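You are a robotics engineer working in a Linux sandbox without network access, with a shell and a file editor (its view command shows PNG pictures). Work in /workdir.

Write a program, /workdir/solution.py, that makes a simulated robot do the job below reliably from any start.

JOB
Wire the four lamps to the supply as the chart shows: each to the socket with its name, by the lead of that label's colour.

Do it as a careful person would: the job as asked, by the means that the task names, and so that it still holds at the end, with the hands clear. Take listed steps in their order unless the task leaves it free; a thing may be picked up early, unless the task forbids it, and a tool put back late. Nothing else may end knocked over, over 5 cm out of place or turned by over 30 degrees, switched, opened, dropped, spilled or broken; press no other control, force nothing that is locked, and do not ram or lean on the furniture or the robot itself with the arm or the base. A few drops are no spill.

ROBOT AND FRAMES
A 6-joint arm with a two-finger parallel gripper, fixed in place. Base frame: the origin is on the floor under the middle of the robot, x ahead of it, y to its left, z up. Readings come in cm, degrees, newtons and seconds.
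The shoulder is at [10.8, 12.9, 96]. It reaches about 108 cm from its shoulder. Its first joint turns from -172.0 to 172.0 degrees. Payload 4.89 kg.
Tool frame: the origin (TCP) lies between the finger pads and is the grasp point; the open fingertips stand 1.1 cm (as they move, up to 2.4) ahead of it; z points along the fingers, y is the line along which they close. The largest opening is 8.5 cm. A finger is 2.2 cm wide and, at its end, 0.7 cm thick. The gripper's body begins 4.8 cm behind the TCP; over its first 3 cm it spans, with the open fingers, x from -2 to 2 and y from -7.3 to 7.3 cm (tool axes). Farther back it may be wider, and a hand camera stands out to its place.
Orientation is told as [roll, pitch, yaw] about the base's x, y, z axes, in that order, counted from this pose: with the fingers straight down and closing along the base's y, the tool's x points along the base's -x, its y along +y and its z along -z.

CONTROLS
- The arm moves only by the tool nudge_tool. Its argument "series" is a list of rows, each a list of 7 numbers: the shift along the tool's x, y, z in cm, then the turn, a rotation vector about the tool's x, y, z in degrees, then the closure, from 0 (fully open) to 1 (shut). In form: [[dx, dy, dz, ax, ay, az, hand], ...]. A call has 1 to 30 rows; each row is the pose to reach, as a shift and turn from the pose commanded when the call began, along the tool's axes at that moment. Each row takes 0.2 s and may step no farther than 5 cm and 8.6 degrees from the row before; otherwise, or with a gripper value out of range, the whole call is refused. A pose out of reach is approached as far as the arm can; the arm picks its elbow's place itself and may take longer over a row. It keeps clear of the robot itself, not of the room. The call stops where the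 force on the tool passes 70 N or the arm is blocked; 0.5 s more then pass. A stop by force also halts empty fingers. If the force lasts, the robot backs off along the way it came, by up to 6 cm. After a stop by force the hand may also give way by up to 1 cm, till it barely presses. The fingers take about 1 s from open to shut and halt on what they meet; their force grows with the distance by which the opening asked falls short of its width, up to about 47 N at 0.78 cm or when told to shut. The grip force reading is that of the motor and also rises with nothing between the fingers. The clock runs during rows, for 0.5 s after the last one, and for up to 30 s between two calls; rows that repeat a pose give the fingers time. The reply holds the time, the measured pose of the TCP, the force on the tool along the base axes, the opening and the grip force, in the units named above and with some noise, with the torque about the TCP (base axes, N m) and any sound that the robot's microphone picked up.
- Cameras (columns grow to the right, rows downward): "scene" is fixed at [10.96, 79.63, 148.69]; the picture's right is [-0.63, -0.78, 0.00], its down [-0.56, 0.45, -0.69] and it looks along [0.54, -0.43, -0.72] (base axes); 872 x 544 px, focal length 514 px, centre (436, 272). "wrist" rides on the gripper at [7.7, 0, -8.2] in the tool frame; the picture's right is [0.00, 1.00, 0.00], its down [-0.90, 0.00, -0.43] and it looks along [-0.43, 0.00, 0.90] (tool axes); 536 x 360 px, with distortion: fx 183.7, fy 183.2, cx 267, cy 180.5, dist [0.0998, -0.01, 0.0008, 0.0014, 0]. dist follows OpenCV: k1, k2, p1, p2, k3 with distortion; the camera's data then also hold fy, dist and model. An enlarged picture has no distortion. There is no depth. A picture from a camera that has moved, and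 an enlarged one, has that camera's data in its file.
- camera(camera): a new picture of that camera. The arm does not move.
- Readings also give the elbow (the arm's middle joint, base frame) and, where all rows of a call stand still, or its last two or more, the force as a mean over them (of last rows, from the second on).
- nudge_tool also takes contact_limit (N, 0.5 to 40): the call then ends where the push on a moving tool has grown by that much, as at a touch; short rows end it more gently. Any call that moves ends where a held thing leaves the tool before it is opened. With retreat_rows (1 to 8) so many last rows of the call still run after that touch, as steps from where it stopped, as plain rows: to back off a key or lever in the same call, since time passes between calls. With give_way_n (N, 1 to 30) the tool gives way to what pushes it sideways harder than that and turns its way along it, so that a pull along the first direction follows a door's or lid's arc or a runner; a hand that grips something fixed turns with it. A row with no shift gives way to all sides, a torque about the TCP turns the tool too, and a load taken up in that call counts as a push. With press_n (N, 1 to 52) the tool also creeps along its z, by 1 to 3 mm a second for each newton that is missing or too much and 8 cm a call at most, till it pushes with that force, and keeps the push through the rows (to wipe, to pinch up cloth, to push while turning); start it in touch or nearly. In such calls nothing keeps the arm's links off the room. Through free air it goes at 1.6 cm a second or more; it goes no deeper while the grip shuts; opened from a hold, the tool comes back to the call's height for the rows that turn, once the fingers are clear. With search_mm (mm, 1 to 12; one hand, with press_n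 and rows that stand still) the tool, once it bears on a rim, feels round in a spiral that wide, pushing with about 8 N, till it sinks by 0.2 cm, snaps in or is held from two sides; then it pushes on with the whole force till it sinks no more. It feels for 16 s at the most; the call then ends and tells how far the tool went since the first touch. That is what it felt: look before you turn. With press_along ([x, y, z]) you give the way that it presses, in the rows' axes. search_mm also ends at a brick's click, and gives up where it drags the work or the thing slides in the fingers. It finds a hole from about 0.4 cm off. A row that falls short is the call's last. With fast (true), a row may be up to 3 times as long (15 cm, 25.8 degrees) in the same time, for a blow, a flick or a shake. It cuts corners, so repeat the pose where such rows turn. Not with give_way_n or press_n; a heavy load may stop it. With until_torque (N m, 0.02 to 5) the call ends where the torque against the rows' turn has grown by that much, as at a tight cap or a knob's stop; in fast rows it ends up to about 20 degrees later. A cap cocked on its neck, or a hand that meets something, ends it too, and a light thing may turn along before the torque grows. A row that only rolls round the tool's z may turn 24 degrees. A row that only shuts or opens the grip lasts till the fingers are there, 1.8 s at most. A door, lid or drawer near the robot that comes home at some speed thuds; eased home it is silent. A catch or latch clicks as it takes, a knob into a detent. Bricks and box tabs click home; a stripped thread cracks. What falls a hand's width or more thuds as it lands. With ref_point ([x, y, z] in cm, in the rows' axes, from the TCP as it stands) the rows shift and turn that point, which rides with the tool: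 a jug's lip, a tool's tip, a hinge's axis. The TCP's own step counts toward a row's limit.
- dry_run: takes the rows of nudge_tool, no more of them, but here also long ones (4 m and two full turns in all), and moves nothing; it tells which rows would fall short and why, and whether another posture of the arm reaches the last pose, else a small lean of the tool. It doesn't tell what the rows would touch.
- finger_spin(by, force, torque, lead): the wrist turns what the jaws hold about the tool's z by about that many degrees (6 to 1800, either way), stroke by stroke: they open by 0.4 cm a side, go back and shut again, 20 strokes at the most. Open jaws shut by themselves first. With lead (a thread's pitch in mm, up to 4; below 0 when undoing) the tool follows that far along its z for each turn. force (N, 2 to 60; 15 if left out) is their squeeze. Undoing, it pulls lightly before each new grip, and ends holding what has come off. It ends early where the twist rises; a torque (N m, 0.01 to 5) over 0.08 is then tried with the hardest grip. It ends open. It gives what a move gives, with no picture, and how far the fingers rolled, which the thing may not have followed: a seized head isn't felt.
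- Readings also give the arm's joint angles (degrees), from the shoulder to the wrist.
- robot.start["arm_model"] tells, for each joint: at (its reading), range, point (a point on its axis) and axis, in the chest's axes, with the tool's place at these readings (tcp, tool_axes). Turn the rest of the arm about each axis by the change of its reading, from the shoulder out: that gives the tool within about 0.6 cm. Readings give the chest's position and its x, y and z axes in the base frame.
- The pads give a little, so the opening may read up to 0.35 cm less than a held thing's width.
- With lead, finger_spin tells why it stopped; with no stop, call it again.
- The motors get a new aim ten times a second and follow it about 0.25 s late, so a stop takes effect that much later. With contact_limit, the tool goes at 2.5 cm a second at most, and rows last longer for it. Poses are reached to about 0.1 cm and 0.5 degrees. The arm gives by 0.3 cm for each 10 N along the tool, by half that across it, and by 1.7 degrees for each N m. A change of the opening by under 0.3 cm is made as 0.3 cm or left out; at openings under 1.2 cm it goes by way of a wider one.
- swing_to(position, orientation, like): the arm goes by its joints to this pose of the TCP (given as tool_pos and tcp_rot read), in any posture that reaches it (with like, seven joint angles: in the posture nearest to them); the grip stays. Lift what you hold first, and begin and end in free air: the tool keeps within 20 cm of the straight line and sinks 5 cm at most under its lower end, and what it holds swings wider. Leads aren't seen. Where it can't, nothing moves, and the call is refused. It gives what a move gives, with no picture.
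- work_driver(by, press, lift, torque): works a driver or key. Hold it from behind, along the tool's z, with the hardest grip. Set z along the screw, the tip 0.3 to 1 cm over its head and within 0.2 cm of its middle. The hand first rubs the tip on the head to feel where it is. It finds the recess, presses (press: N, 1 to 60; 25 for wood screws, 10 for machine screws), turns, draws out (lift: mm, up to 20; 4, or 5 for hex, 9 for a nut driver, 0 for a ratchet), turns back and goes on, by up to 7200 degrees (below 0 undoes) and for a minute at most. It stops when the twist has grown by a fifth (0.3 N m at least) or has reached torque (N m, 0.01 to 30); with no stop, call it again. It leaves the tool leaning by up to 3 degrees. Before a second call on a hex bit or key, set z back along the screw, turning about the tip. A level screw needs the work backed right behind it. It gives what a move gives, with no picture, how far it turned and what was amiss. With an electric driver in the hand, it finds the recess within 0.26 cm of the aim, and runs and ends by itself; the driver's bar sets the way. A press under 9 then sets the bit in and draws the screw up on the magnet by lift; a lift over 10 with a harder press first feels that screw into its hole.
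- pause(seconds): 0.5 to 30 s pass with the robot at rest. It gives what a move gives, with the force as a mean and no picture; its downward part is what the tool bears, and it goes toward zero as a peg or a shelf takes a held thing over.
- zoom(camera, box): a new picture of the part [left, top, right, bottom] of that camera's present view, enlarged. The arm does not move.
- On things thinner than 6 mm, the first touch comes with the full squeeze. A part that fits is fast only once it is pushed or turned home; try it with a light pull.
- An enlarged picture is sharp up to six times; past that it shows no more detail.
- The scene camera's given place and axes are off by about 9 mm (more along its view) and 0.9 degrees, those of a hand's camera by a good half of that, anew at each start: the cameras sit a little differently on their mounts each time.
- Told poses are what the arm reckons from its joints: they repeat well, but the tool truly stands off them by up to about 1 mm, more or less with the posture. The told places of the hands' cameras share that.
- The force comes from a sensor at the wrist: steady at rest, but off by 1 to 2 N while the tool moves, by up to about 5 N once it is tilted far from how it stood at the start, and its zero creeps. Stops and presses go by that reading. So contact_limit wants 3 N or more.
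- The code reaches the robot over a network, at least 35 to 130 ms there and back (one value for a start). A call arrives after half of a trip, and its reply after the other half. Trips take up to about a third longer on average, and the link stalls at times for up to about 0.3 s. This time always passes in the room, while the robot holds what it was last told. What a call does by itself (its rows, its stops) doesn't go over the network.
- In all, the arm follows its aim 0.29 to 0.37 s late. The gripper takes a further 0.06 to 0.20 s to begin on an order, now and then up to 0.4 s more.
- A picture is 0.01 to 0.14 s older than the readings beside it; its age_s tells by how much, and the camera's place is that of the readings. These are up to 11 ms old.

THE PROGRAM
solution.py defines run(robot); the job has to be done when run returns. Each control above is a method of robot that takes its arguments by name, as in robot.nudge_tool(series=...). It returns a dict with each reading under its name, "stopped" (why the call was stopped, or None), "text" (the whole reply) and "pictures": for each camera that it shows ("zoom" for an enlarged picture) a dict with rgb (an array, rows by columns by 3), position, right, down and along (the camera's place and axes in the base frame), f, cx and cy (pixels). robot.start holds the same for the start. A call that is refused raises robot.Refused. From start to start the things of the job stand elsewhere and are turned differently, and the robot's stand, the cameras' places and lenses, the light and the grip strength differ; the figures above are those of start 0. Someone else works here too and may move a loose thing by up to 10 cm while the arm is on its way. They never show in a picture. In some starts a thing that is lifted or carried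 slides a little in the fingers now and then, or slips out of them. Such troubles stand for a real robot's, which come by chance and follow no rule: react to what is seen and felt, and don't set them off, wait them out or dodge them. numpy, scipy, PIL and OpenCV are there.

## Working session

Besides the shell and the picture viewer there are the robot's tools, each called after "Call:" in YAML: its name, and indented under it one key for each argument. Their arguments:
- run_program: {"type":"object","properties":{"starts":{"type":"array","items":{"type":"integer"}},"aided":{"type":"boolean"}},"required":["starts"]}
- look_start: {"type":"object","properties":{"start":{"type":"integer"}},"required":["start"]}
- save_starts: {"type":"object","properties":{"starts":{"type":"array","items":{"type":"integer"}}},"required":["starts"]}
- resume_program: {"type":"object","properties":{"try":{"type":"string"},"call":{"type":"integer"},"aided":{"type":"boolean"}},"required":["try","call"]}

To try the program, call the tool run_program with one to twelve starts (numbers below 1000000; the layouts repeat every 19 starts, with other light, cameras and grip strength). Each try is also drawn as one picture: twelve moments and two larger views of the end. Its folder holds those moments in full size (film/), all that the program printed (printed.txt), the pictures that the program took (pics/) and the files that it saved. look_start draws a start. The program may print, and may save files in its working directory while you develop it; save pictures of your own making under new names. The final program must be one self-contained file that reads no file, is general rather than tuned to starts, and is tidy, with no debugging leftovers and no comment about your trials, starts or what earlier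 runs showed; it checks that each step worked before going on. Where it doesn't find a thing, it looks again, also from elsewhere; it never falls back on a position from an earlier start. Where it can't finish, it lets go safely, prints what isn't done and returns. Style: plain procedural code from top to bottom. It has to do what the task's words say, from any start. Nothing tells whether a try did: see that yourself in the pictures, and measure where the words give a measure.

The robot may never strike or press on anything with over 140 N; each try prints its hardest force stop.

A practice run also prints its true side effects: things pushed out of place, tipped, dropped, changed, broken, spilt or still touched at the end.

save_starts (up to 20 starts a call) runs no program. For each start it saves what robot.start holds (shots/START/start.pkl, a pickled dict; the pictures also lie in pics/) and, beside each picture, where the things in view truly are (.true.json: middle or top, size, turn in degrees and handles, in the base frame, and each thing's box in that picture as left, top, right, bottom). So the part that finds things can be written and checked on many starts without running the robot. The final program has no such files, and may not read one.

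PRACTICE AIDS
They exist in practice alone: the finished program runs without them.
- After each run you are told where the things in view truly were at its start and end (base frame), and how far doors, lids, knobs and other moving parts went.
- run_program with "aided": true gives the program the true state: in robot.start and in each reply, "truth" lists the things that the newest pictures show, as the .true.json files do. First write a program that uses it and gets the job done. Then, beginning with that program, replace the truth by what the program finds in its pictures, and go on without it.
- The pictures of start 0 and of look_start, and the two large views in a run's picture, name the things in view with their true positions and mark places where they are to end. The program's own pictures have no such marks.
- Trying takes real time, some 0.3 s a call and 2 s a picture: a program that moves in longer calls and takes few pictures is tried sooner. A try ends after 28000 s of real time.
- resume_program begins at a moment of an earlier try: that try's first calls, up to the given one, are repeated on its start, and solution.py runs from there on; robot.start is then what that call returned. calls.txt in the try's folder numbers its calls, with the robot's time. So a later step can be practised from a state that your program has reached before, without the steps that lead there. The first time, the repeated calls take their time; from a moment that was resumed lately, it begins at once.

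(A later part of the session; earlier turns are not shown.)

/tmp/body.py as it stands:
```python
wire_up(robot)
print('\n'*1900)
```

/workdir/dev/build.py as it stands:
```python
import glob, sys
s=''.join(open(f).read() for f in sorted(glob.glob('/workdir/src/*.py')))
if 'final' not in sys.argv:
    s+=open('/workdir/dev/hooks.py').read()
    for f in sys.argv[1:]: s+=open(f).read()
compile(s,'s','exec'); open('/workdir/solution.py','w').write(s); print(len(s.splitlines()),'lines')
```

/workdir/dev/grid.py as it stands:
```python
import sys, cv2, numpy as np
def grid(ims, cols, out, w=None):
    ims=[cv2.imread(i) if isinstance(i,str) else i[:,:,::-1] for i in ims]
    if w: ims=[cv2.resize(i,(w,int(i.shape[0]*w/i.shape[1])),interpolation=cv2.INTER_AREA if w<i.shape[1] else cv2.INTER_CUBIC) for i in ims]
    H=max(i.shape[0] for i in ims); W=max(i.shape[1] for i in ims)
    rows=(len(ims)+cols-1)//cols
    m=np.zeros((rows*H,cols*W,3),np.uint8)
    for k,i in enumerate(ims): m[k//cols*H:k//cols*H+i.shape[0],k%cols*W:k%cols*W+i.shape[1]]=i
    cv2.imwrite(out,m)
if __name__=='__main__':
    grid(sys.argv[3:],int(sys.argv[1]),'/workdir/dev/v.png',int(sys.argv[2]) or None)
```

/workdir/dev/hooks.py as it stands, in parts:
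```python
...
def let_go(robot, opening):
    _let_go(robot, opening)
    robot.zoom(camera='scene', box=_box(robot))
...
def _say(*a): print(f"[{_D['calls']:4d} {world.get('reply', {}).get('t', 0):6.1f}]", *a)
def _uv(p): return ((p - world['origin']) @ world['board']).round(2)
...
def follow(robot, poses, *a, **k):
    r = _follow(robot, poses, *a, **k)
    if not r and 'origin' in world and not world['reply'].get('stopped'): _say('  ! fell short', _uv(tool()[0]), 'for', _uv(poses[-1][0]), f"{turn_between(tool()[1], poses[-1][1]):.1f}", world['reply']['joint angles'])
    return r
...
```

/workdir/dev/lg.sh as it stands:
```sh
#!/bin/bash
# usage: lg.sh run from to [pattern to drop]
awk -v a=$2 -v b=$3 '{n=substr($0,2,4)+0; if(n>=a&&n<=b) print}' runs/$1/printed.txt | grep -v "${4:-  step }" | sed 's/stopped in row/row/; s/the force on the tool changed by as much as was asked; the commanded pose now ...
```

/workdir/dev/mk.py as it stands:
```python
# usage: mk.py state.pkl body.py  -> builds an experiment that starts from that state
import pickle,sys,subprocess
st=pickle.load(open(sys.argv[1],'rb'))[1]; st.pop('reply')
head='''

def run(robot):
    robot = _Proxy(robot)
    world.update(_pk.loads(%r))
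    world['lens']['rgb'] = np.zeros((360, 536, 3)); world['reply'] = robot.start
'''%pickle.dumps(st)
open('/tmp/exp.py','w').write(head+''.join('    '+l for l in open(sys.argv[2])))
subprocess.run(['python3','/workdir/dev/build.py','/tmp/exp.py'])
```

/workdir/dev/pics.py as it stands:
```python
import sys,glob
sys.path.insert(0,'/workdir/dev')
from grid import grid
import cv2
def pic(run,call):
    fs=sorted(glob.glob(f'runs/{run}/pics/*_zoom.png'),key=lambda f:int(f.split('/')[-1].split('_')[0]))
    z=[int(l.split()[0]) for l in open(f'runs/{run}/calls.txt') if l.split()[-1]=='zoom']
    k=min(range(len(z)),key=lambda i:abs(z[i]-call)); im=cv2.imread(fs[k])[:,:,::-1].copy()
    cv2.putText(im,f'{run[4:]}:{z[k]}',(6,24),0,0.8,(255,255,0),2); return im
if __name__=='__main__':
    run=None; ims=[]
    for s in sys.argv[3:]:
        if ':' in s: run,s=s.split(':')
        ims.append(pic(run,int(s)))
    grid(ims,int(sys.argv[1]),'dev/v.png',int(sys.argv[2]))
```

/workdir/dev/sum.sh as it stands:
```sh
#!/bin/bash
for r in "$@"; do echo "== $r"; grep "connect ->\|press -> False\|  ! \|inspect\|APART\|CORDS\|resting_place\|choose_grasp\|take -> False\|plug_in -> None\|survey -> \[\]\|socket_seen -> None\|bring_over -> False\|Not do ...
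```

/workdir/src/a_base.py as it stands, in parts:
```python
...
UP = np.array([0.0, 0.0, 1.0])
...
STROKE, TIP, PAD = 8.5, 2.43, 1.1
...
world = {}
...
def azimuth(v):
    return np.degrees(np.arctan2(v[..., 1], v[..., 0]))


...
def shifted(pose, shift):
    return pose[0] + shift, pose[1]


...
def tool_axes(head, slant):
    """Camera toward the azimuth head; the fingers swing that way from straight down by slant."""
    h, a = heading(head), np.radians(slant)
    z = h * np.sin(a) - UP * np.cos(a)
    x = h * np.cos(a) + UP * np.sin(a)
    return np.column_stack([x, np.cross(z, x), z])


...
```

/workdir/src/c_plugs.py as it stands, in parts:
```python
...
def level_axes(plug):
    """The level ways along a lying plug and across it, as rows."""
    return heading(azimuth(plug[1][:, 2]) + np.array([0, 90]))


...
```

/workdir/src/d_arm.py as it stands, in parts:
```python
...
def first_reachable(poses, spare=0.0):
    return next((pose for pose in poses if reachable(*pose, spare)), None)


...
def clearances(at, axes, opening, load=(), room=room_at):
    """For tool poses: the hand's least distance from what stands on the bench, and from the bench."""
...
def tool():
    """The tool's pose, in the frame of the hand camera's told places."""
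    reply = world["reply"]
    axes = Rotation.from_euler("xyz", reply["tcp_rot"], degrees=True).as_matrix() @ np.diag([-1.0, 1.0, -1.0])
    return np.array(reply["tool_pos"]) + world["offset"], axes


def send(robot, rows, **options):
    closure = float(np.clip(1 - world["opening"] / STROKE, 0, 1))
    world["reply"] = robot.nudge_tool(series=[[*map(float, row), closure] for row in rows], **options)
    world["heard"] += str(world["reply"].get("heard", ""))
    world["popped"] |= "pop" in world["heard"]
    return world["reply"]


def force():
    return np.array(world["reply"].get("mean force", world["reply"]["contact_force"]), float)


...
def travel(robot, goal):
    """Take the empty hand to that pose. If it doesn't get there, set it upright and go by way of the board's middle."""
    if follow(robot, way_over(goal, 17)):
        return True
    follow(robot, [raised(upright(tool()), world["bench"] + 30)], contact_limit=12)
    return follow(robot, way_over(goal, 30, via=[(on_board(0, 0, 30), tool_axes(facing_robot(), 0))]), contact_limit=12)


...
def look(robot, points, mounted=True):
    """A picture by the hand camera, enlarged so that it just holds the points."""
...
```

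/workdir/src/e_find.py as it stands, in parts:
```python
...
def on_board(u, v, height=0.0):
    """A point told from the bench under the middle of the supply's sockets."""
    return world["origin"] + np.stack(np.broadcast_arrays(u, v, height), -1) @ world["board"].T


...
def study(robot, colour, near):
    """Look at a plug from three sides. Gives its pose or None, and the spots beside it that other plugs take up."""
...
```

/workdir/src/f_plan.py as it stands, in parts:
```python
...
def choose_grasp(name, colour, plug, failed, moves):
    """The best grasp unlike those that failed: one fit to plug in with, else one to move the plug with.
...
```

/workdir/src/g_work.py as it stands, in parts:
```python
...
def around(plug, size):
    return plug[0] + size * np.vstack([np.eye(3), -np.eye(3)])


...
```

Call:
run_program:
  starts: [104,105,106,107,108,109,110,111]

```text
start 104: the program ran to its end; ended at 973 s after 484 calls; force stops 0; side effects: none; picture: runs/036_start104/film.png
truly, at the start (base frame, cm): blue test lead middle [36.1, 65.6, 74.3]; blue plug middle [26.6, 56.8, 74.7], turned -36.0 degrees; blue plug middle [30.5, 54.0, 74.7], turned -36.0 degrees; red test lead middle [42.4, 53.4, 74.3]; red plug middle [33.3, 46.4, 74.7], turned -63.0 degrees; red plug middle [35.5, 42.1, 74.7], turned -63.0 degrees; green test lead middle [84.8, 40.2, 74.3]; green plug middle [75.0, 31.3, 74.7], turned -14.0 degrees; green plug middle [79.6, 30.1, 74.7], turned -14.0 degrees; yellow test lead middle [77.5, 23.9, 74.3]; yellow plug middle [67.7, 15.6, 74.7], turned -6.0 degrees; yellow plug middle [72.5, 15.2, 74.7], turned -6.0 degrees
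truly, at the end (base frame, cm): blue test lead middle [63.3, 45.3, 85.6]; blue plug middle [71.4, 40.3, 78.7], turned -45.0 degrees; blue plug middle [56.2, 37.8, 79.5], turned -45.0 degrees; red test lead middle [54.0, 52.0, 82.2]; red plug middle [47.7, 46.3, 79.5], turned -46.0 degrees; red plug middle [65.7, 46.0, 78.7], turned -43.0 degrees; green test lead middle [65.9, 40.2, 84.1]; green plug middle [60.1, 51.6, 78.7], turned -45.0 degrees; green plug middle [60.4, 33.5, 79.5], turned -45.0 degrees; yellow test lead middle [59.4, 50.8, 84.9]; yellow plug middle [52.0, 42.1, 79.5], turned -44.0 degrees; yellow plug middle [54.4, 57.2, 78.7], turned -45.0 degrees























































































































































































































































































































































































































































































































































































































































































































































































































































































































































































































































































































































































































































































































































































































































































































































































































































































































































































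































































































































































































































































































































































































































































































































































































































































































































































































END open: []

start 105: the program ran to its end; ended at 1045 s after 535 calls; force stops 0; side effects: none; picture: runs/036_start105/film.png
truly, at the start (base frame, cm): blue test lead middle [44.1, 76.4, 74.4]; blue plug middle [30.9, 77.7, 74.7], turned -84.0 degrees; blue plug middle [32.1, 73.1, 74.7], turned -87.0 degrees; red test lead middle [44.2, 70.2, 74.5]; red plug middle [38.0, 58.8, 74.7], turned -19.0 degrees; red plug middle [42.7, 57.5, 74.7], turned -18.0 degrees; green test lead middle [86.4, 31.4, 74.4]; green plug middle [73.4, 30.4, 74.7], turned -80.0 degrees; green plug middle [75.0, 26.0, 74.7], turned -73.0 degrees; yellow test lead middle [93.7, 25.8, 74.4]; yellow plug middle [83.6, 18.1, 74.7], turned -45.0 degrees; yellow plug middle [87.0, 14.8, 74.7], turned -42.0 degrees
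truly, at the end (base frame, cm): blue test lead middle [58.1, 41.8, 84.9]; blue plug middle [56.2, 37.9, 79.5], turned -45.0 degrees; blue plug middle [71.4, 40.3, 78.7], turned -45.0 degrees; red test lead middle [55.4, 50.6, 84.7]; red plug middle [47.8, 46.3, 79.5], turned -45.0 degrees; red plug middle [65.7, 46.0, 78.7], turned -43.0 degrees; green test lead middle [66.5, 44.8, 83.4]; green plug middle [60.1, 51.6, 78.7], turned -46.0 degrees; green plug middle [60.5, 33.6, 79.5], turned -44.0 degrees; yellow test lead middle [58.9, 46.6, 83.6]; yellow plug middle [54.4, 57.2, 78.7], turned 134.0 degrees; yellow plug middle [52.0, 42.1, 79.5], turned -46.0 degrees























































































































































































































































































































































































































































































































































































































































































































































































































































































































































































































































































































































































































































































































































































































































































































































































































































































































































































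































































































































































































































































































































































































































































































































































































































































































































































































END open: []

start 106: the program ran to its end; ended at 836 s after 408 calls; force stops 0; side effects: none; picture: runs/036_start106/film.png
truly, at the start (base frame, cm): blue test lead middle [43.2, 68.1, 74.3]; blue plug middle [34.1, 59.0, 74.7], turned -34.0 degrees; blue plug middle [38.1, 56.3, 74.7], turned -34.0 degrees; red test lead middle [55.8, 56.4, 74.3]; red plug middle [44.2, 53.2, 74.7], turned -78.0 degrees; red plug middle [45.2, 48.5, 74.7], turned -78.0 degrees; green test lead middle [80.7, 15.0, 74.3]; green plug middle [68.2, 11.8, 74.7], turned -65.0 degrees; green plug middle [70.2, 7.5, 74.7], turned -65.0 degrees; yellow test lead middle [94.3, 25.2, 74.3]; yellow plug middle [90.1, 13.0, 74.7], turned -8.0 degrees; yellow plug middle [94.9, 12.4, 74.7], turned -8.0 degrees
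truly, at the end (base frame, cm): blue test lead middle [68.0, 34.2, 85.8]; blue plug middle [74.9, 29.7, 78.7], turned -45.0 degrees; blue plug middle [59.8, 27.2, 79.5], turned -45.0 degrees; red test lead middle [61.4, 42.9, 83.1]; red plug middle [51.3, 35.7, 79.5], turned -46.0 degrees; red plug middle [69.3, 35.4, 78.7], turned -45.0 degrees; green test lead middle [71.2, 33.6, 84.2]; green plug middle [63.6, 41.0, 78.7], turned -46.0 degrees; green plug middle [64.0, 23.0, 79.5], turned -44.0 degrees; yellow test lead middle [62.7, 38.8, 85.6]; yellow plug middle [55.5, 31.5, 79.5], turned -45.0 degrees; yellow plug middle [58.0, 46.7, 78.7], turned -46.0 degrees























































































































































































































































































































































































































































































































































































































































































































































































































































































































































































































































































































































































































































































































































































































































































































































































































































































































































































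































































































































































































































































































































































































































































































































































































































































































































































































END open: []

start 107: the program ran to its end; ended at 865 s after 436 calls; force stops 0; side effects: none; picture: runs/036_start107/film.png
truly, at the start (base frame, cm): blue test lead middle [35.2, 82.1, 74.3]; blue plug middle [24.2, 75.5, 74.7], turned -48.0 degrees; blue plug middle [27.4, 71.9, 74.7], turned -48.0 degrees; red test lead middle [42.6, 59.1, 74.4]; red plug middle [38.5, 50.0, 74.7], turned -47.0 degrees; red plug middle [41.8, 46.5, 74.7], turned -47.0 degrees; green test lead middle [74.3, 36.2, 74.3]; green plug middle [63.6, 28.7, 74.7], turned -36.0 degrees; green plug middle [67.4, 25.9, 74.7], turned -36.0 degrees; yellow test lead middle [84.3, 24.7, 74.3]; yellow plug middle [72.2, 20.2, 74.7], turned -59.0 degrees; yellow plug middle [74.7, 16.1, 74.7], turned -59.0 degrees
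truly, at the end (base frame, cm): blue test lead middle [60.4, 45.2, 82.5]; blue plug middle [71.4, 47.4, 78.7], turned -45.0 degrees; blue plug middle [56.2, 44.9, 79.5], turned -44.0 degrees; red test lead middle [53.7, 59.3, 82.2]; red plug middle [47.8, 53.4, 79.5], turned -45.0 degrees; red plug middle [65.8, 53.0, 78.7], turned -44.0 degrees; green test lead middle [67.8, 50.6, 84.3]; green plug middle [60.1, 58.7, 78.7], turned -47.0 degrees; green plug middle [60.5, 40.7, 79.5], turned -45.0 degrees; yellow test lead middle [59.2, 57.1, 84.9]; yellow plug middle [52.0, 49.2, 79.5], turned -44.0 degrees; yellow plug middle [54.4, 64.3, 78.7], turned -45.0 degrees























































































































































































































































































































































































































































































































































































































































































































































































































































































































































































































































































































































































































































































































































































































































































































































































































































































































































































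































































































































































































































































































































































































































































































































































































































































































































































































END open: []

start 108: the program ran to its end; ended at 893 s after 458 calls; force stops 0; side effects: none; picture: runs/036_start108/film.png
truly, at the start (base frame, cm): blue test lead middle [42.2, 66.6, 74.3]; blue plug middle [32.4, 58.2, 74.7], turned -39.0 degrees; blue plug middle [36.2, 55.2, 74.7], turned -39.0 degrees; red test lead middle [51.0, 55.9, 74.3]; red plug middle [41.6, 48.4, 74.7], turned -56.0 degrees; red plug middle [44.3, 44.4, 74.7], turned -56.0 degrees; green test lead middle [75.5, 29.8, 74.3]; green plug middle [63.3, 25.6, 74.7], turned -28.0 degrees; green plug middle [67.5, 23.4, 74.7], turned -28.0 degrees; yellow test lead middle [87.7, 29.4, 74.3]; yellow plug middle [78.8, 20.2, 74.7], turned -34.0 degrees; yellow plug middle [82.8, 17.6, 74.7], turned -34.0 degrees
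truly, at the end (base frame, cm): blue test lead middle [70.8, 44.8, 86.4]; blue plug middle [78.4, 40.3, 78.7], turned -45.0 degrees; blue plug middle [63.3, 37.8, 79.5], turned -45.0 degrees; red test lead middle [65.4, 53.4, 82.0]; red plug middle [54.8, 46.3, 79.5], turned -46.0 degrees; red plug middle [72.9, 45.9, 78.7], turned -44.0 degrees; green test lead middle [74.1, 39.1, 81.9]; green plug middle [67.2, 51.6, 78.7], turned -46.0 degrees; green plug middle [67.5, 33.5, 79.5], turned -45.0 degrees; yellow test lead middle [66.2, 49.4, 86.2]; yellow plug middle [59.1, 42.1, 79.5], turned -45.0 degrees; yellow plug middle [61.5, 57.3, 78.7], turned -45.0 degrees























































































































































































































































































































































































































































































































































































































































































































































































































































































































































































































































































































































































































































































































































































































































































































































































































































































































































































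































































































































































































































































































































































































































































































































































































































































































































































































END open: []

start 109: the program ran to its end; ended at 923 s after 455 calls; force stops 0; side effects: none; picture: runs/036_start109/film.png
truly, at the start (base frame, cm): blue test lead middle [33.9, 70.7, 74.3]; blue plug middle [28.8, 60.2, 74.7], turned -35.0 degrees; blue plug middle [32.8, 57.5, 74.7], turned -35.0 degrees; red test lead middle [50.5, 74.8, 74.3]; red plug middle [38.0, 71.6, 74.7], turned -65.0 degrees; red plug middle [40.1, 67.3, 74.7], turned -65.0 degrees; green test lead middle [88.6, 44.0, 74.3]; green plug middle [77.3, 37.7, 74.7], turned -50.0 degrees; green plug middle [80.4, 34.0, 74.7], turned -50.0 degrees; yellow test lead middle [78.7, 31.6, 74.3]; yellow plug middle [66.2, 32.2, 74.7], turned -30.0 degrees; yellow plug middle [70.4, 29.8, 74.7], turned -30.0 degrees
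truly, at the end (base frame, cm): blue test lead middle [64.0, 51.7, 87.4]; blue plug middle [71.4, 47.4, 78.7], turned -45.0 degrees; blue plug middle [56.2, 44.9, 79.5], turned -45.0 degrees; red test lead middle [58.3, 60.8, 83.5]; red plug middle [47.7, 53.4, 79.5], turned -45.0 degrees; red plug middle [65.7, 53.1, 78.7], turned -43.0 degrees; green test lead middle [67.5, 51.9, 84.5]; green plug middle [60.1, 58.7, 78.7], turned -46.0 degrees; green plug middle [60.4, 40.7, 79.5], turned -44.0 degrees; yellow test lead middle [47.8, 58.0, 80.5]; yellow plug middle [51.9, 49.2, 79.5], turned -47.0 degrees; yellow plug middle [54.4, 64.4, 78.7], turned 135.0 degrees























































































































































































































































































































































































































































































































































































































































































































































































































































































































































































































































































































































































































































































































































































































































































































































































































































































































































































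































































































































































































































































































































































































































































































































































































































































































































































































END open: []

start 110: the program ran to its end; ended at 848 s after 420 calls; force stops 0; side effects: none; picture: runs/036_start110/film.png
truly, at the start (base frame, cm): blue test lead middle [55.7, 66.6, 74.4]; blue plug middle [43.3, 62.6, 74.7], turned -63.0 degrees; blue plug middle [45.8, 58.9, 74.7], turned -61.0 degrees; red test lead middle [51.6, 57.0, 74.3]; red plug middle [40.9, 50.1, 74.7], turned -45.0 degrees; red plug middle [44.1, 46.5, 74.7], turned -46.0 degrees; green test lead middle [75.9, 20.5, 74.3]; green plug middle [65.8, 11.9, 74.7], turned -25.0 degrees; green plug middle [70.2, 9.8, 74.7], turned -25.0 degrees; yellow test lead middle [99.3, 23.9, 74.3]; yellow plug middle [92.0, 13.3, 74.7], turned -24.0 degrees; yellow plug middle [96.4, 11.4, 74.7], turned -24.0 degrees
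truly, at the end (base frame, cm): blue test lead middle [70.9, 37.1, 87.4]; blue plug middle [78.5, 33.2, 78.7], turned -45.0 degrees; blue plug middle [63.3, 30.7, 79.5], turned -45.0 degrees; red test lead middle [65.3, 46.6, 83.5]; red plug middle [54.8, 39.3, 79.5], turned -46.0 degrees; red plug middle [72.8, 38.9, 78.7], turned -44.0 degrees; green test lead middle [74.7, 36.4, 83.9]; green plug middle [67.2, 44.5, 78.7], turned -46.0 degrees; green plug middle [67.5, 26.5, 79.5], turned -43.0 degrees; yellow test lead middle [65.9, 42.2, 86.8]; yellow plug middle [59.1, 35.0, 79.5], turned -44.0 degrees; yellow plug middle [61.5, 50.2, 78.7], turned -45.0 degrees























































































































































































































































































































































































































































































































































































































































































































































































































































































































































































































































































































































































































































































































































































































































































































































































































































































































































































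































































































































































































































































































































































































































































































































































































































































































































































































END open: []

start 111: the program ran to its end; ended at 1522 s after 967 calls; force stops 0; side effects: none; picture: runs/036_start111/film.png
truly, at the start (base frame, cm): blue test lead middle [38.2, 69.1, 74.3]; blue plug middle [28.1, 61.2, 74.7], turned -41.0 degrees; blue plug middle [31.7, 58.0, 74.7], turned -41.0 degrees; red test lead middle [40.5, 58.7, 74.3]; red plug middle [33.7, 47.8, 74.7], turned -21.0 degrees; red plug middle [38.2, 46.1, 74.7], turned -21.0 degrees; green test lead middle [88.9, 35.4, 76.0]; green plug middle [77.2, 30.8, 74.7], turned -53.0 degrees; green plug middle [80.1, 27.0, 74.7], turned -53.0 degrees; yellow test lead middle [87.6, 25.8, 74.3]; yellow plug middle [81.4, 14.6, 74.7], turned -18.0 degrees; yellow plug middle [85.9, 13.0, 74.7], turned -18.0 degrees
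truly, at the end (base frame, cm): blue test lead middle [67.3, 41.3, 86.2]; blue plug middle [75.0, 36.8, 78.7], turned -45.0 degrees; blue plug middle [59.8, 34.3, 79.5], turned -45.0 degrees; red test lead middle [61.6, 50.2, 83.0]; red plug middle [51.3, 42.8, 79.5], turned -46.0 degrees; red plug middle [69.3, 42.5, 78.7], turned -44.0 degrees; green test lead middle [74.8, 43.4, 83.7]; green plug middle [77.0, 31.3, 75.5], turned -113.0 degrees; green plug middle [63.6, 48.1, 78.7], turned -45.0 degrees; yellow test lead middle [62.7, 45.8, 86.1]; yellow plug middle [55.5, 38.6, 79.5], turned -44.0 degrees; yellow plug middle [58.0, 53.7, 78.7], turned -46.0 degrees






















































































































































































































































































































































































































































































































































































































































































































































































































































































































































































































































































































































































































































































































































































































































































































































































































































































































































































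













































































































































































































































































































































































































































































































































































































































































































































































END open: [('supply', 'green')]
```

```bash
cd /workdir; dev/sum.sh 036_start111 | cut -c1-2600
```

```text
== 036_start111
[ 22] fit True cost 0.0 w 1.8 a 60.0 [ 52] = lamp red True 
[ 61] None [ 67] fit False cost 0.0 w 1.8 a 10.0 [ 73] rest [22.5 -9. 0.71] head 0 [ 84] fit True cost 0.0 w 1.8 a 60.0 [ 115] = lamp green True 
[ 124] fit True cost 3.0 w 1.8 a 54.0 [ 157] = supply red True 
[ 166] None [ 166] draw_out -> APART None 0 [ 166] None [ 175] None [ 175] draw_out -> APART None 0 [ 175] None [ 184] None [ 184] draw_out -> APART None 0 [ 184] None [ 193] None [ 199] plug_in -> None [ 205] plug_in -> None [ 205] draw_out -> APART None 0 [ 205] None [ 214] None [ 220] plug_in -> None [ 226] plug_in -> None [ 232] plug_in -> None [ 232] draw_out -> APART None 0 [ 232] None [ 241] None [ 247] plug_in -> None [ 253] plug_in -> None [ 259] plug_in -> None [ 259] draw_out -> APART None 0 [ 259] None [ 268] None [ 274] plug_in -> None [ 280] plug_in -> None [ 286] plug_in -> None [ 286] draw_out -> APART None 0 [ 286] None [ 295] None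 [ 301] plug_in -> None [ 307] plug_in -> None [ 313] plug_in -> None [ 313] draw_out -> APART None 0 [ 313] None [ 322] None [ 328] plug_in -> None [ 334] plug_in -> None [ 340] plug_in -> None [ 340] draw_out -> APART None 0 [ 340] None [ 349] None [ 355] plug_in -> None [ 361] plug_in -> None [ 367] plug_in -> None [ 367] draw_out -> APART None 0 [ 367] None [ 367] = supply green False 
[ 376] None [ 376] draw_out -> APART None 0 [ 376] None [ 385] None [ 385] draw_out -> APART None 0 [ 385] None [ 394] None [ 400] plug_in -> None [ 400] draw_out -> APART None 0 [ 400] None [ 409] None [ 415] plug_in -> None [ 421] plug_in -> None [ 421] draw_out -> APART None 0 [ 421] None [ 430] None [ 436] plug_in -> None [ 442] plug_in -> None [ 448] plug_in -> None [ 448] draw_out -> APART None 0 [ 448] None [ 457] None [ 463] plug_in -> None [ 469] plug_in -> None [ 475] plug_in -> None [ 475] draw_out -> APART None 0 [ 475] None [ 484] None [ 490] plug_in -> None [ 496] plug_in -> None [ 496] draw_out -> APART None 0 [ 496] None [ 505] None [ 511] plug_in -> None [ 517] plug_in -> None [ 523] plug_in -> None [ 523] draw_out -> APART None 0 [ 523] None [ 532] None [ 538] plug_in -> None [ 544] plug_in -> None [ 550] plug_in -> None [ 550] draw_out -> APART None 0 [ 550] None [ 559] None [ 565] plug_in -> None [ 571] plug_in -> None [ 577] plug_in -> None [ 577] draw_out -> APART None 0 [ 577] None [ 577] = supply green False 
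[ 586] fit True cost 1.5 w 1.8 a 60.0 [ 617] = supply yellow True 
[ 626] fit True cost 0.5 w 1.8 a 54.0 [ 664] = lamp yellow True 
[ 673] fit True cost 0.5 w 1.8 a 54.0 [ 694] press -> False 0.94 [ 721] = supply blue True 
[ 730] fit True cost 0.1 w 1.8 a 60.0 [ 753] press -> False 1.03 [ 779] = lamp blue True 
[ 788] None [ 788] draw_out -> APART None 0 [ 788] None [ 797] None [ 797] draw_out -> APART None 0 [ 797] None [ 806] None [ 806] draw_out -> APART None 0 [ 806] None [ 815] None [ 821] plug_in -> None [ 827] plug_in -> None [ 827] draw_out -> APART None 0 [ 827] None [ 836] None [ 842] plug_in -> None [ 848] plug_in -> None [ 854] plug_in -> None [ 854] draw_out -> APART None 0 [ 854] None [ 863] None [ 869] plug_in -> None [ 875] plug_in -> None [ 881] plug_in -> None [ 881] draw_out -> APART None 0 [ 881] None [ 890] None [ 896] plug_in -> None [ 896] draw_out -> APART None 0 [ 896] None [ 905] None [ 911] plug_in -> None [ 917] plug_in -> None [ 923] plug_in -> None [ 923] draw_out -> APART None 0 [ 923] None [ 932] None [ 938] plug_in -> None [ 944] plug_in -> None [ 944] draw_out -> APART None 0 [ 944] None [ 953] None [ 959] plug_in -> None [ 959] draw_out -> APART None 0 [ 959] None [ 959] = supply green False 
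[ 967] inspect -> open [('supply', 'green')] 
Not done: the green lead is not in its supply socket.
```

View /workdir/runs/036_start111/film.png

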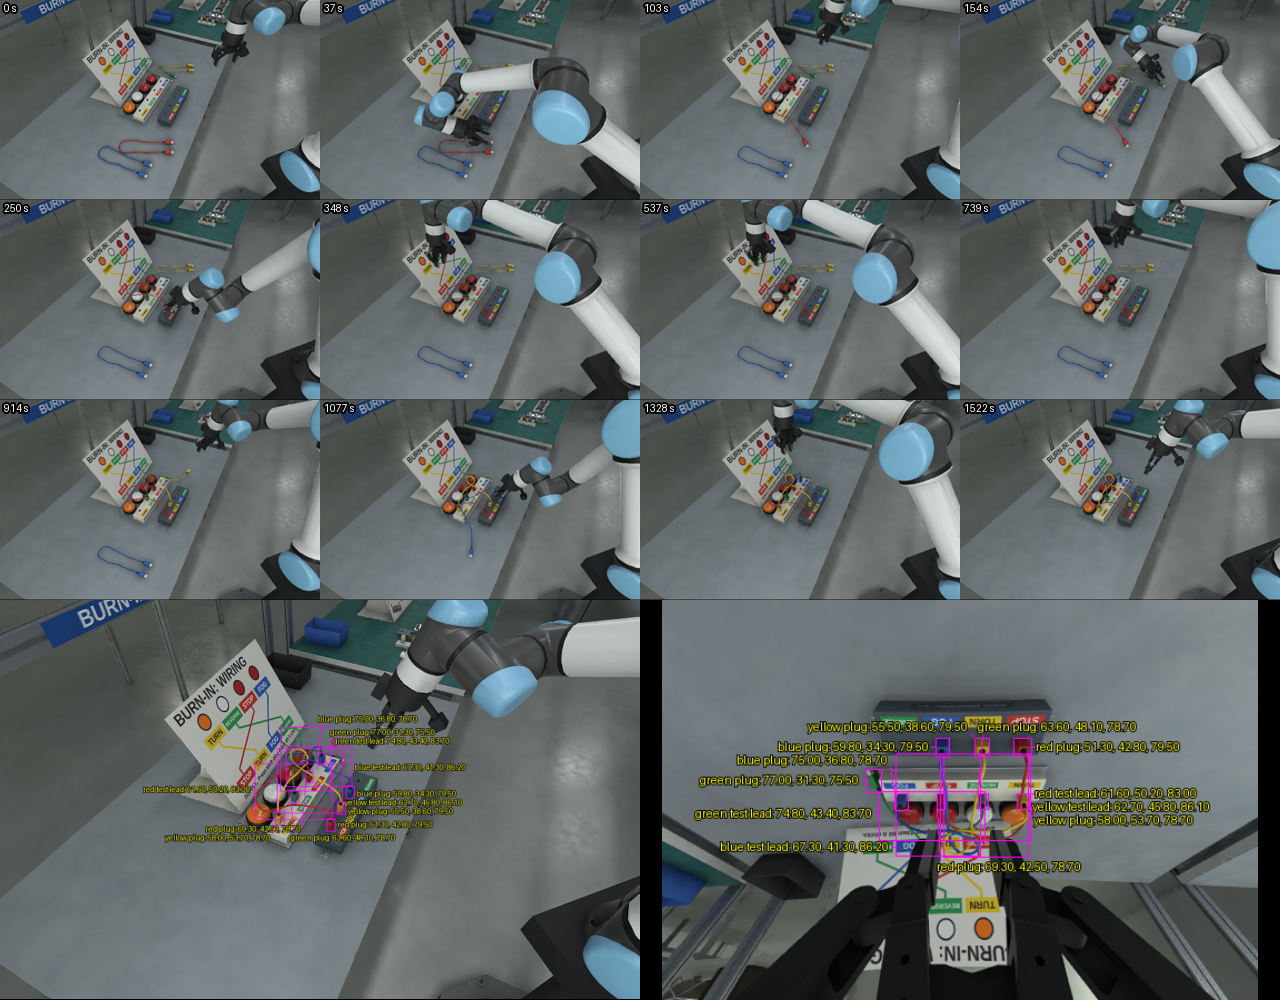

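```bash
cd /workdir && dev/lg.sh 036_start111 53 167 | grep "survey\|plug_in\|choose\|rest\|take ->\|bring" | cut -c1-150; python3 dev/pics.py 3 500 036_start111:54 55 117 118 162 164 166 76 160
```

```text
[  55   98.8] survey -> [[18.0, 10.0], [22.7, 9.3]] 
[  61  105.7] plug_in -> [17.85  9.94  0.64] head -8 down 0 roll 3 (1.3s)
[  61  105.7] choose_grasp -> None 
[  67  112.9] plug_in -> [22.61  9.3   0.62] head -8 down 0 roll 1 (1.7s)
[  67  112.9] choose_grasp -> fit False cost 0.0 w 1.8 open 3.4 held [0.15 0.   2.03] a 10.0 yaw -0.0 gap 0.30 
[  72  122.7] take -> True width 1.8 
[  73  124.1] resting_place -> [22.5  -9.    0.71] head 0 down 0 roll 0 (1.1s)
[  84  148.6] plug_in -> [22.32 -8.82  0.63] head -10 down 0 roll 0 (1.2s)
[  84  148.6] choose_grasp -> fit True cost 0.0 w 1.8 open 3.4 held [-0.53  0.    2.22] a 60.0 yaw 0.0 gap 0.30 
[  89  158.2] take -> True width 1.8 
[  93  179.5] bring_over -> True at [-3.99 11.02  9.84] 
[ 118  217.8] survey -> [[-21.3, -6.0], [-4.0, 29.0]] 
[ 124  225.1] plug_in -> [-21.29  -5.98   0.65] head -36 down 0 roll 0 (2.1s)
[ 124  225.1] choose_grasp -> fit True cost 3.0 w 1.8 open 3.4 held [-0.44  0.    2.31] a 54.0 yaw 0.0 gap 0.30 
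[ 129  235.9] take -> True width 1.8 
[ 133  249.8] bring_over -> True at [-8.97 -1.59 10.6 ] 
[ 160  294.7] survey -> [[17.9, 10.2]] 
[ 166  301.4] plug_in -> [17.38 10.18  1.46] head 22 down 27 roll 90 (1.2s)
[ 166  301.4] choose_grasp -> None 
[ 166  301.4] choose_grasp -> None 
```

View /workdir/dev/v.png

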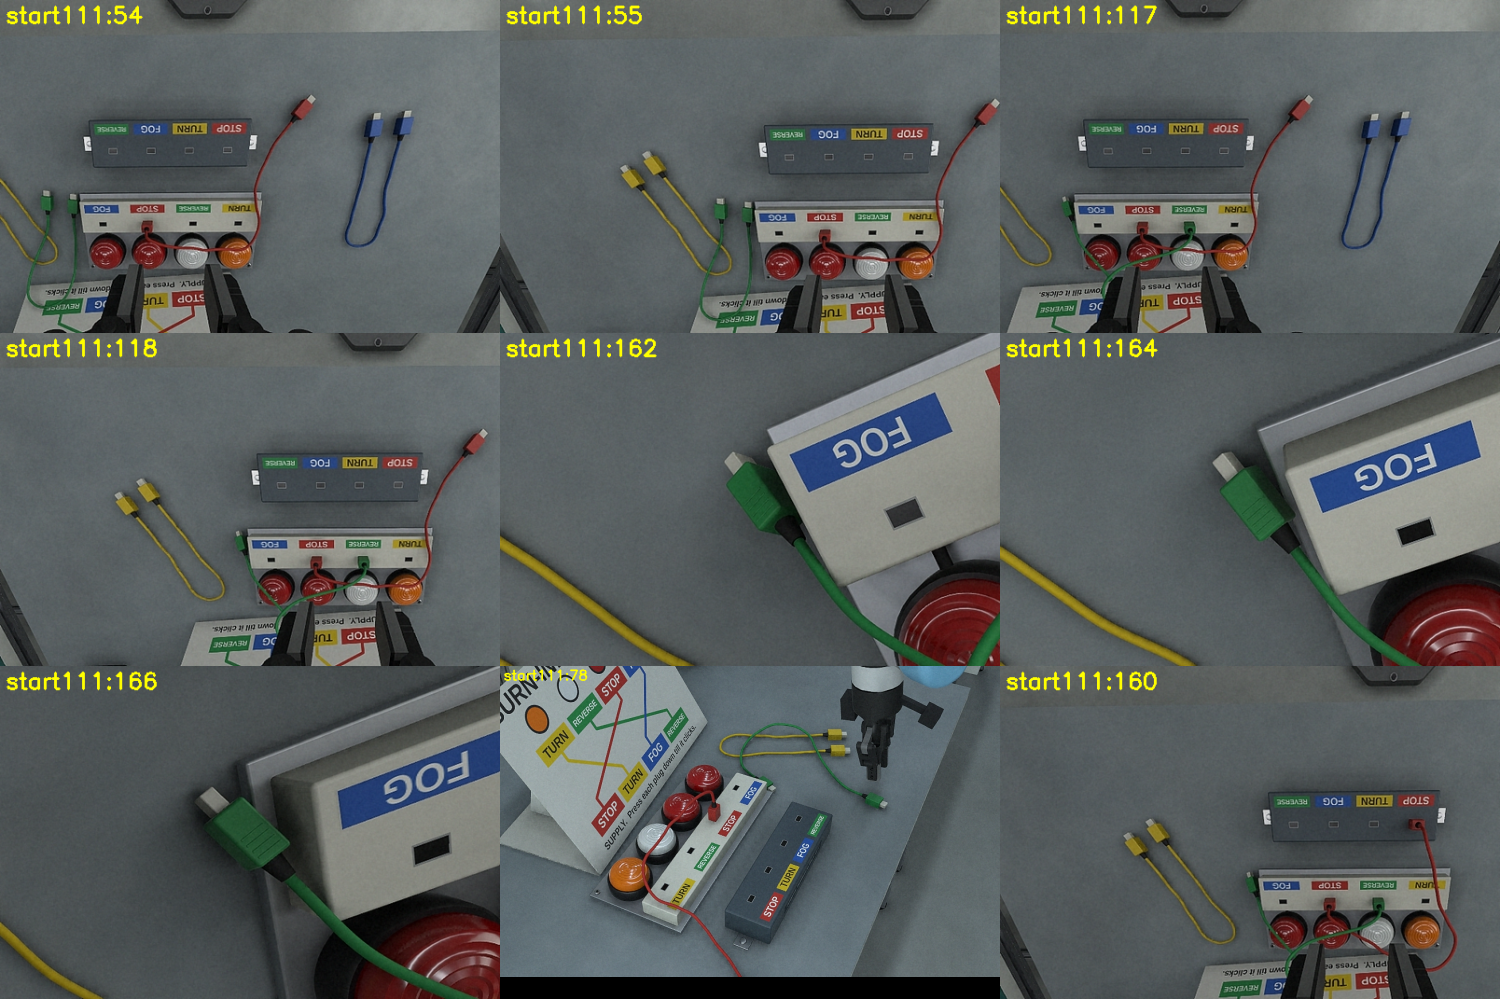

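```bash
cd /workdir && cat > /tmp/drag.py <<'E'
plug, taken = study(robot, 'green', on_board(17.9, 10.2, 1.3))
world['opening'] = 0
axes = first_reachable([(plug[0] + 4 * UP, tool_axes(azimuth(plug[1][:, 2]) + t, 0)) for t in (0, 180)])[1]
low = np.r_[plug[0][:2], world['bench'] + 1.0 + TIP]
_say('room', clearances(low + 0.4 * UP, axes, 0))
travel(robot, (low + 4 * UP, axes))
look(robot, around(plug, 6))
follow(robot, [(low, axes)], 0.5, contact_limit=4)
_say('touch', _uv(tool()[0]), force())
look(robot, around(plug, 6))
here = tool()
shift = 6 * level_axes(plug)[0]
follow(robot, [shifted(here, shift)], 0.5, press_n=6)
_say('dragged', _uv(tool()[0]), force(), world['reply']['text'][-300:])
look(robot, around(shifted(plug, shift), 8))
let_go(robot, 0)
plug, taken = study(robot, 'green', plug[0] + shift)
if plug: choose_grasp('supply', 'green', plug, [], 0)
print('. ' + '\n' * 2990 + 'END')
E
python3 dev/mk.py runs/036_start111/d0367_connect.pkl /tmp/drag.py
```

```text
1693 lines
```

Call:
resume_program:
  try: "036_start111"
  call: 160

```text
start 111: the program ran to its end; ended at 328 s after 21 calls; force stops 0; side effects: none; picture: runs/037_start111/film.png
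truly, at the start (base frame, cm): blue test lead middle [38.2, 69.1, 74.3]; blue plug middle [28.1, 61.2, 74.7], turned -41.0 degrees; blue plug middle [31.7, 58.0, 74.7], turned -41.0 degrees; red test lead middle [40.5, 58.7, 74.3]; red plug middle [33.7, 47.8, 74.7], turned -21.0 degrees; red plug middle [38.2, 46.1, 74.7], turned -21.0 degrees; green test lead middle [88.9, 35.4, 76.0]; green plug middle [77.2, 30.8, 74.7], turned -53.0 degrees; green plug middle [80.1, 27.0, 74.7], turned -53.0 degrees; yellow test lead middle [87.6, 25.8, 74.3]; yellow plug middle [81.4, 14.6, 74.7], turned -18.0 degrees; yellow plug middle [85.9, 13.0, 74.7], turned -18.0 degrees
truly, at the end (base frame, cm): blue test lead middle [38.2, 69.1, 74.3]; blue plug middle [28.1, 61.2, 74.7], turned -41.0 degrees; blue plug middle [31.7, 58.0, 74.7], turned -41.0 degrees; red test lead middle [61.1, 50.0, 85.7]; red plug middle [51.3, 42.8, 79.5], turned -45.0 degrees; red plug middle [69.3, 42.5, 78.7], turned -44.0 degrees; green test lead middle [75.0, 43.4, 83.3]; green plug middle [77.3, 31.1, 75.3], turned -110.0 degrees; green plug middle [63.6, 48.1, 78.7], turned -45.0 degrees; yellow test lead middle [87.6, 25.8, 74.3]; yellow plug middle [81.4, 14.6, 74.7], turned -18.0 degrees; yellow plug middle [85.9, 13.0, 74.7], turned -18.0 degrees; wiring chart middle [88.2, 55.7, 87.3], turned -41.0 degrees













































































































































































































































































































































































































































































































































































































































































































































































































































































































































































































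


















































































































































































































































































































































































































































































































































































































































































































































































































































































































































































































































































































































































































































































































































































































































































































































































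END
```

```bash
cd /workdir && grep -v "^$" runs/037_start111/printed.txt | cut -c1-400; python3 dev/grid.py 3 450 $(ls runs/037_start111/pics/*_zoom.png | sort -V | tail -7 | head -6)
```

```text
[   6  301.7] plug_in -> [17.38 10.17  1.47] head 22 down 27 roll 90 (2.1s)
[   6  301.7] room (np.float64(0.27714007458667356), np.float64(1.4000000000000057))
[   9  307.8]   ! nudge_tool stopped in row 9: the force on the tool changed by as much as was asked; the commanded pose now lies on the row's line, as far along as the tool got None F [-0.1, 0.0, -0.3] w 0.0 at [17.28 10.21  4.82]
[   9  310.2] touch [17.41 10.21  4.81] [-0.1  0.  -0.3]
[  11  314.0]   ! fell short [19.59  4.71  2.26] for [19.67  4.64  4.84] 0.1 [10.0, 47.5, 0.0, 80.6, 128.3, 89.9, -57.2]
[  11  314.0] dragged [19.59  4.71  2.26] [0.1 1.1 3.9]  0.07, 0.0]
grip_width: 0.0
gripper_force: 31.1
joint angles: [10.0, 47.5, 0.0, 80.6, 128.3, 89.9, -57.2]
elbow: [36.68, 6.1, 124.69]
joints allow a turn about the tool's z of: [230.0, -110.0]
chest position: [-0.0, -0.01, 95.99]
chest axes: [[1.0, 0.0, 0.0001], [0.0, 1.0, 0.0], [-0.0001, 0.0, 1.0]]
[  21  327.6] plug_in -> [17.72 10.26  1.23] head 25 down 19 roll 90 (2.0s)
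[  21  327.6] choose_grasp -> fit False cost 7.7 w 1.4 open 2.1 held [0.01 0.   2.45] a -25.0 yaw 0.0 gap 0.30 
. 
END
```

View /workdir/dev/v.png

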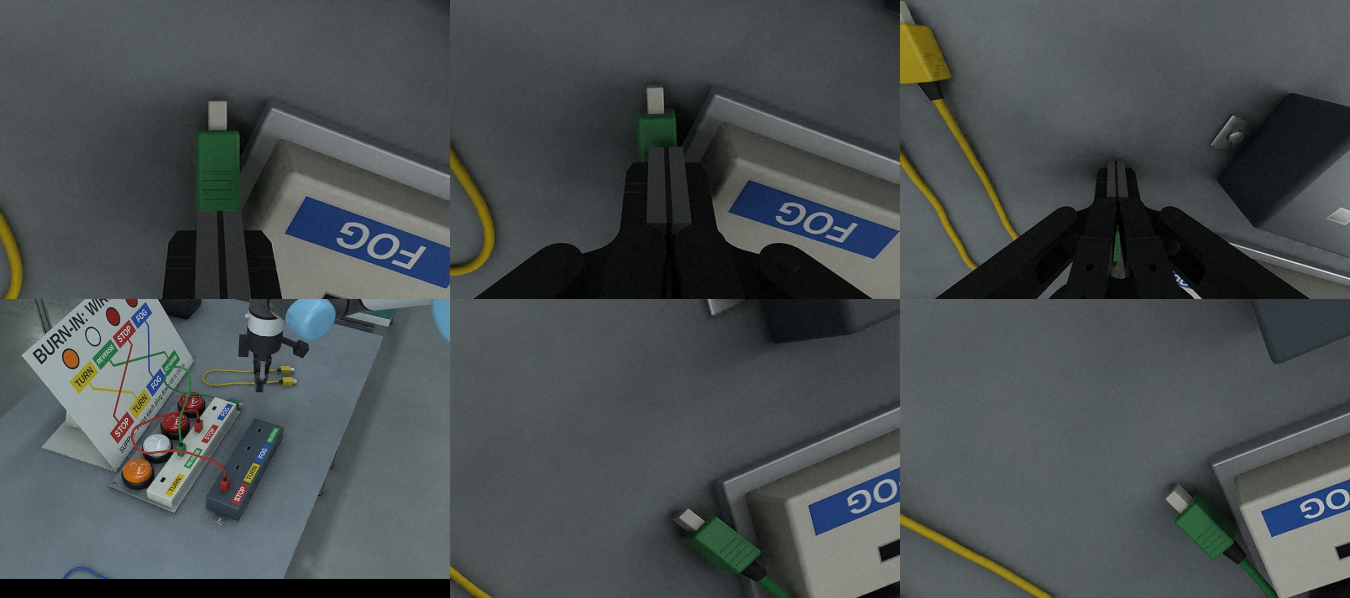

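```bash
cd /workdir && python3 - <<'E'
s=open('/tmp/drag.py').read()
s=s.replace("here = tool()\nshift = 6 * level_axes(plug)[0]\n","send(robot, [np.zeros(6)] * 8, press_n=8)\n_say('pressed', _uv(tool()[0]), force())\nhere = tool()\nshift = 4 * world['board'][:, 0]\n").replace("press_n=6","press_n=8").replace(", world['reply']['text'][-300:]","")
open('/tmp/drag.py','w').write(s)
E
python3 dev/mk.py runs/036_start111/d0367_connect.pkl /tmp/drag.py
```

```text
1695 lines
```

Call:
resume_program:
  try: "036_start111"
  call: 160

```text
start 111: the program ran to its end; ended at 329 s after 22 calls; force stops 0; side effects: none; picture: runs/038_start111/film.png
truly, at the start (base frame, cm): blue test lead middle [38.2, 69.1, 74.3]; blue plug middle [28.1, 61.2, 74.7], turned -41.0 degrees; blue plug middle [31.7, 58.0, 74.7], turned -41.0 degrees; red test lead middle [40.5, 58.7, 74.3]; red plug middle [33.7, 47.8, 74.7], turned -21.0 degrees; red plug middle [38.2, 46.1, 74.7], turned -21.0 degrees; green test lead middle [88.9, 35.4, 76.0]; green plug middle [77.2, 30.8, 74.7], turned -53.0 degrees; green plug middle [80.1, 27.0, 74.7], turned -53.0 degrees; yellow test lead middle [87.6, 25.8, 74.3]; yellow plug middle [81.4, 14.6, 74.7], turned -18.0 degrees; yellow plug middle [85.9, 13.0, 74.7], turned -18.0 degrees
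truly, at the end (base frame, cm): blue test lead middle [38.2, 69.1, 74.3]; blue plug middle [28.1, 61.2, 74.7], turned -41.0 degrees; blue plug middle [31.7, 58.0, 74.7], turned -41.0 degrees; red test lead middle [61.0, 50.1, 85.7]; red plug middle [51.3, 42.8, 79.5], turned -45.0 degrees; red plug middle [69.3, 42.5, 78.7], turned -44.0 degrees; green test lead middle [74.9, 43.4, 83.4]; green plug middle [77.5, 31.2, 75.3], turned -109.0 degrees; green plug middle [63.6, 48.1, 78.7], turned -45.0 degrees; yellow test lead middle [87.6, 25.8, 74.3]; yellow plug middle [81.4, 14.6, 74.7], turned -18.0 degrees; yellow plug middle [85.9, 13.0, 74.7], turned -18.0 degrees; wiring chart middle [88.2, 55.7, 87.3], turned -41.0 degrees
























































































































































































































































































































































































































































































































































































































































































































































































































































































































































































































































































































































































































































































































































































































































































































































































































































































































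







































































































































































































































































































































































































































































































































































































































































































































































































































































END
```

```bash
cd /workdir && grep -v "^$" runs/038_start111/printed.txt | cut -c1-200; python3 dev/grid.py 3 450 $(ls runs/038_start111/pics/*_zoom.png | sort -V | tail -7 | head -6)
```

```text
[   6  301.8] plug_in -> [17.37 10.16  1.48] head 22 down 27 roll 90 (2.3s)
[   6  301.8] room (np.float64(0.2708404400593075), np.float64(1.4000000000000057))
[   9  308.0]   ! nudge_tool stopped in row 8: the force on the tool changed by as much as was asked; the commanded pose now lies on the row's line, as far along as the tool got None F [0.4, -0.2, 0.6
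[   9  310.3] touch [17.38 10.21  4.81] [ 0.4 -0.2  0.6]
[  11  312.9] pressed [17.42 10.27  4.79] [0.4  0.11 7.11]
[  12  315.7]   ! fell short [21.34 10.15  2.39] for [21.42 10.27  4.79] 0.5 [11.3, 54.1, 0.0, 66.9, 121.1, 90.0, -56.1]
[  12  315.7] dragged [21.34 10.15  2.39] [0.4 0.5 0.1]
[  22  328.8] plug_in -> [17.74 10.39  1.25] head 26 down 20 roll 90 (2.1s)
[  22  328.8] choose_grasp -> fit False cost 7.6 w 1.4 open 2.1 held [0.01 0.   2.45] a -25.0 yaw -0.0 gap 0.30 
. 
END
```

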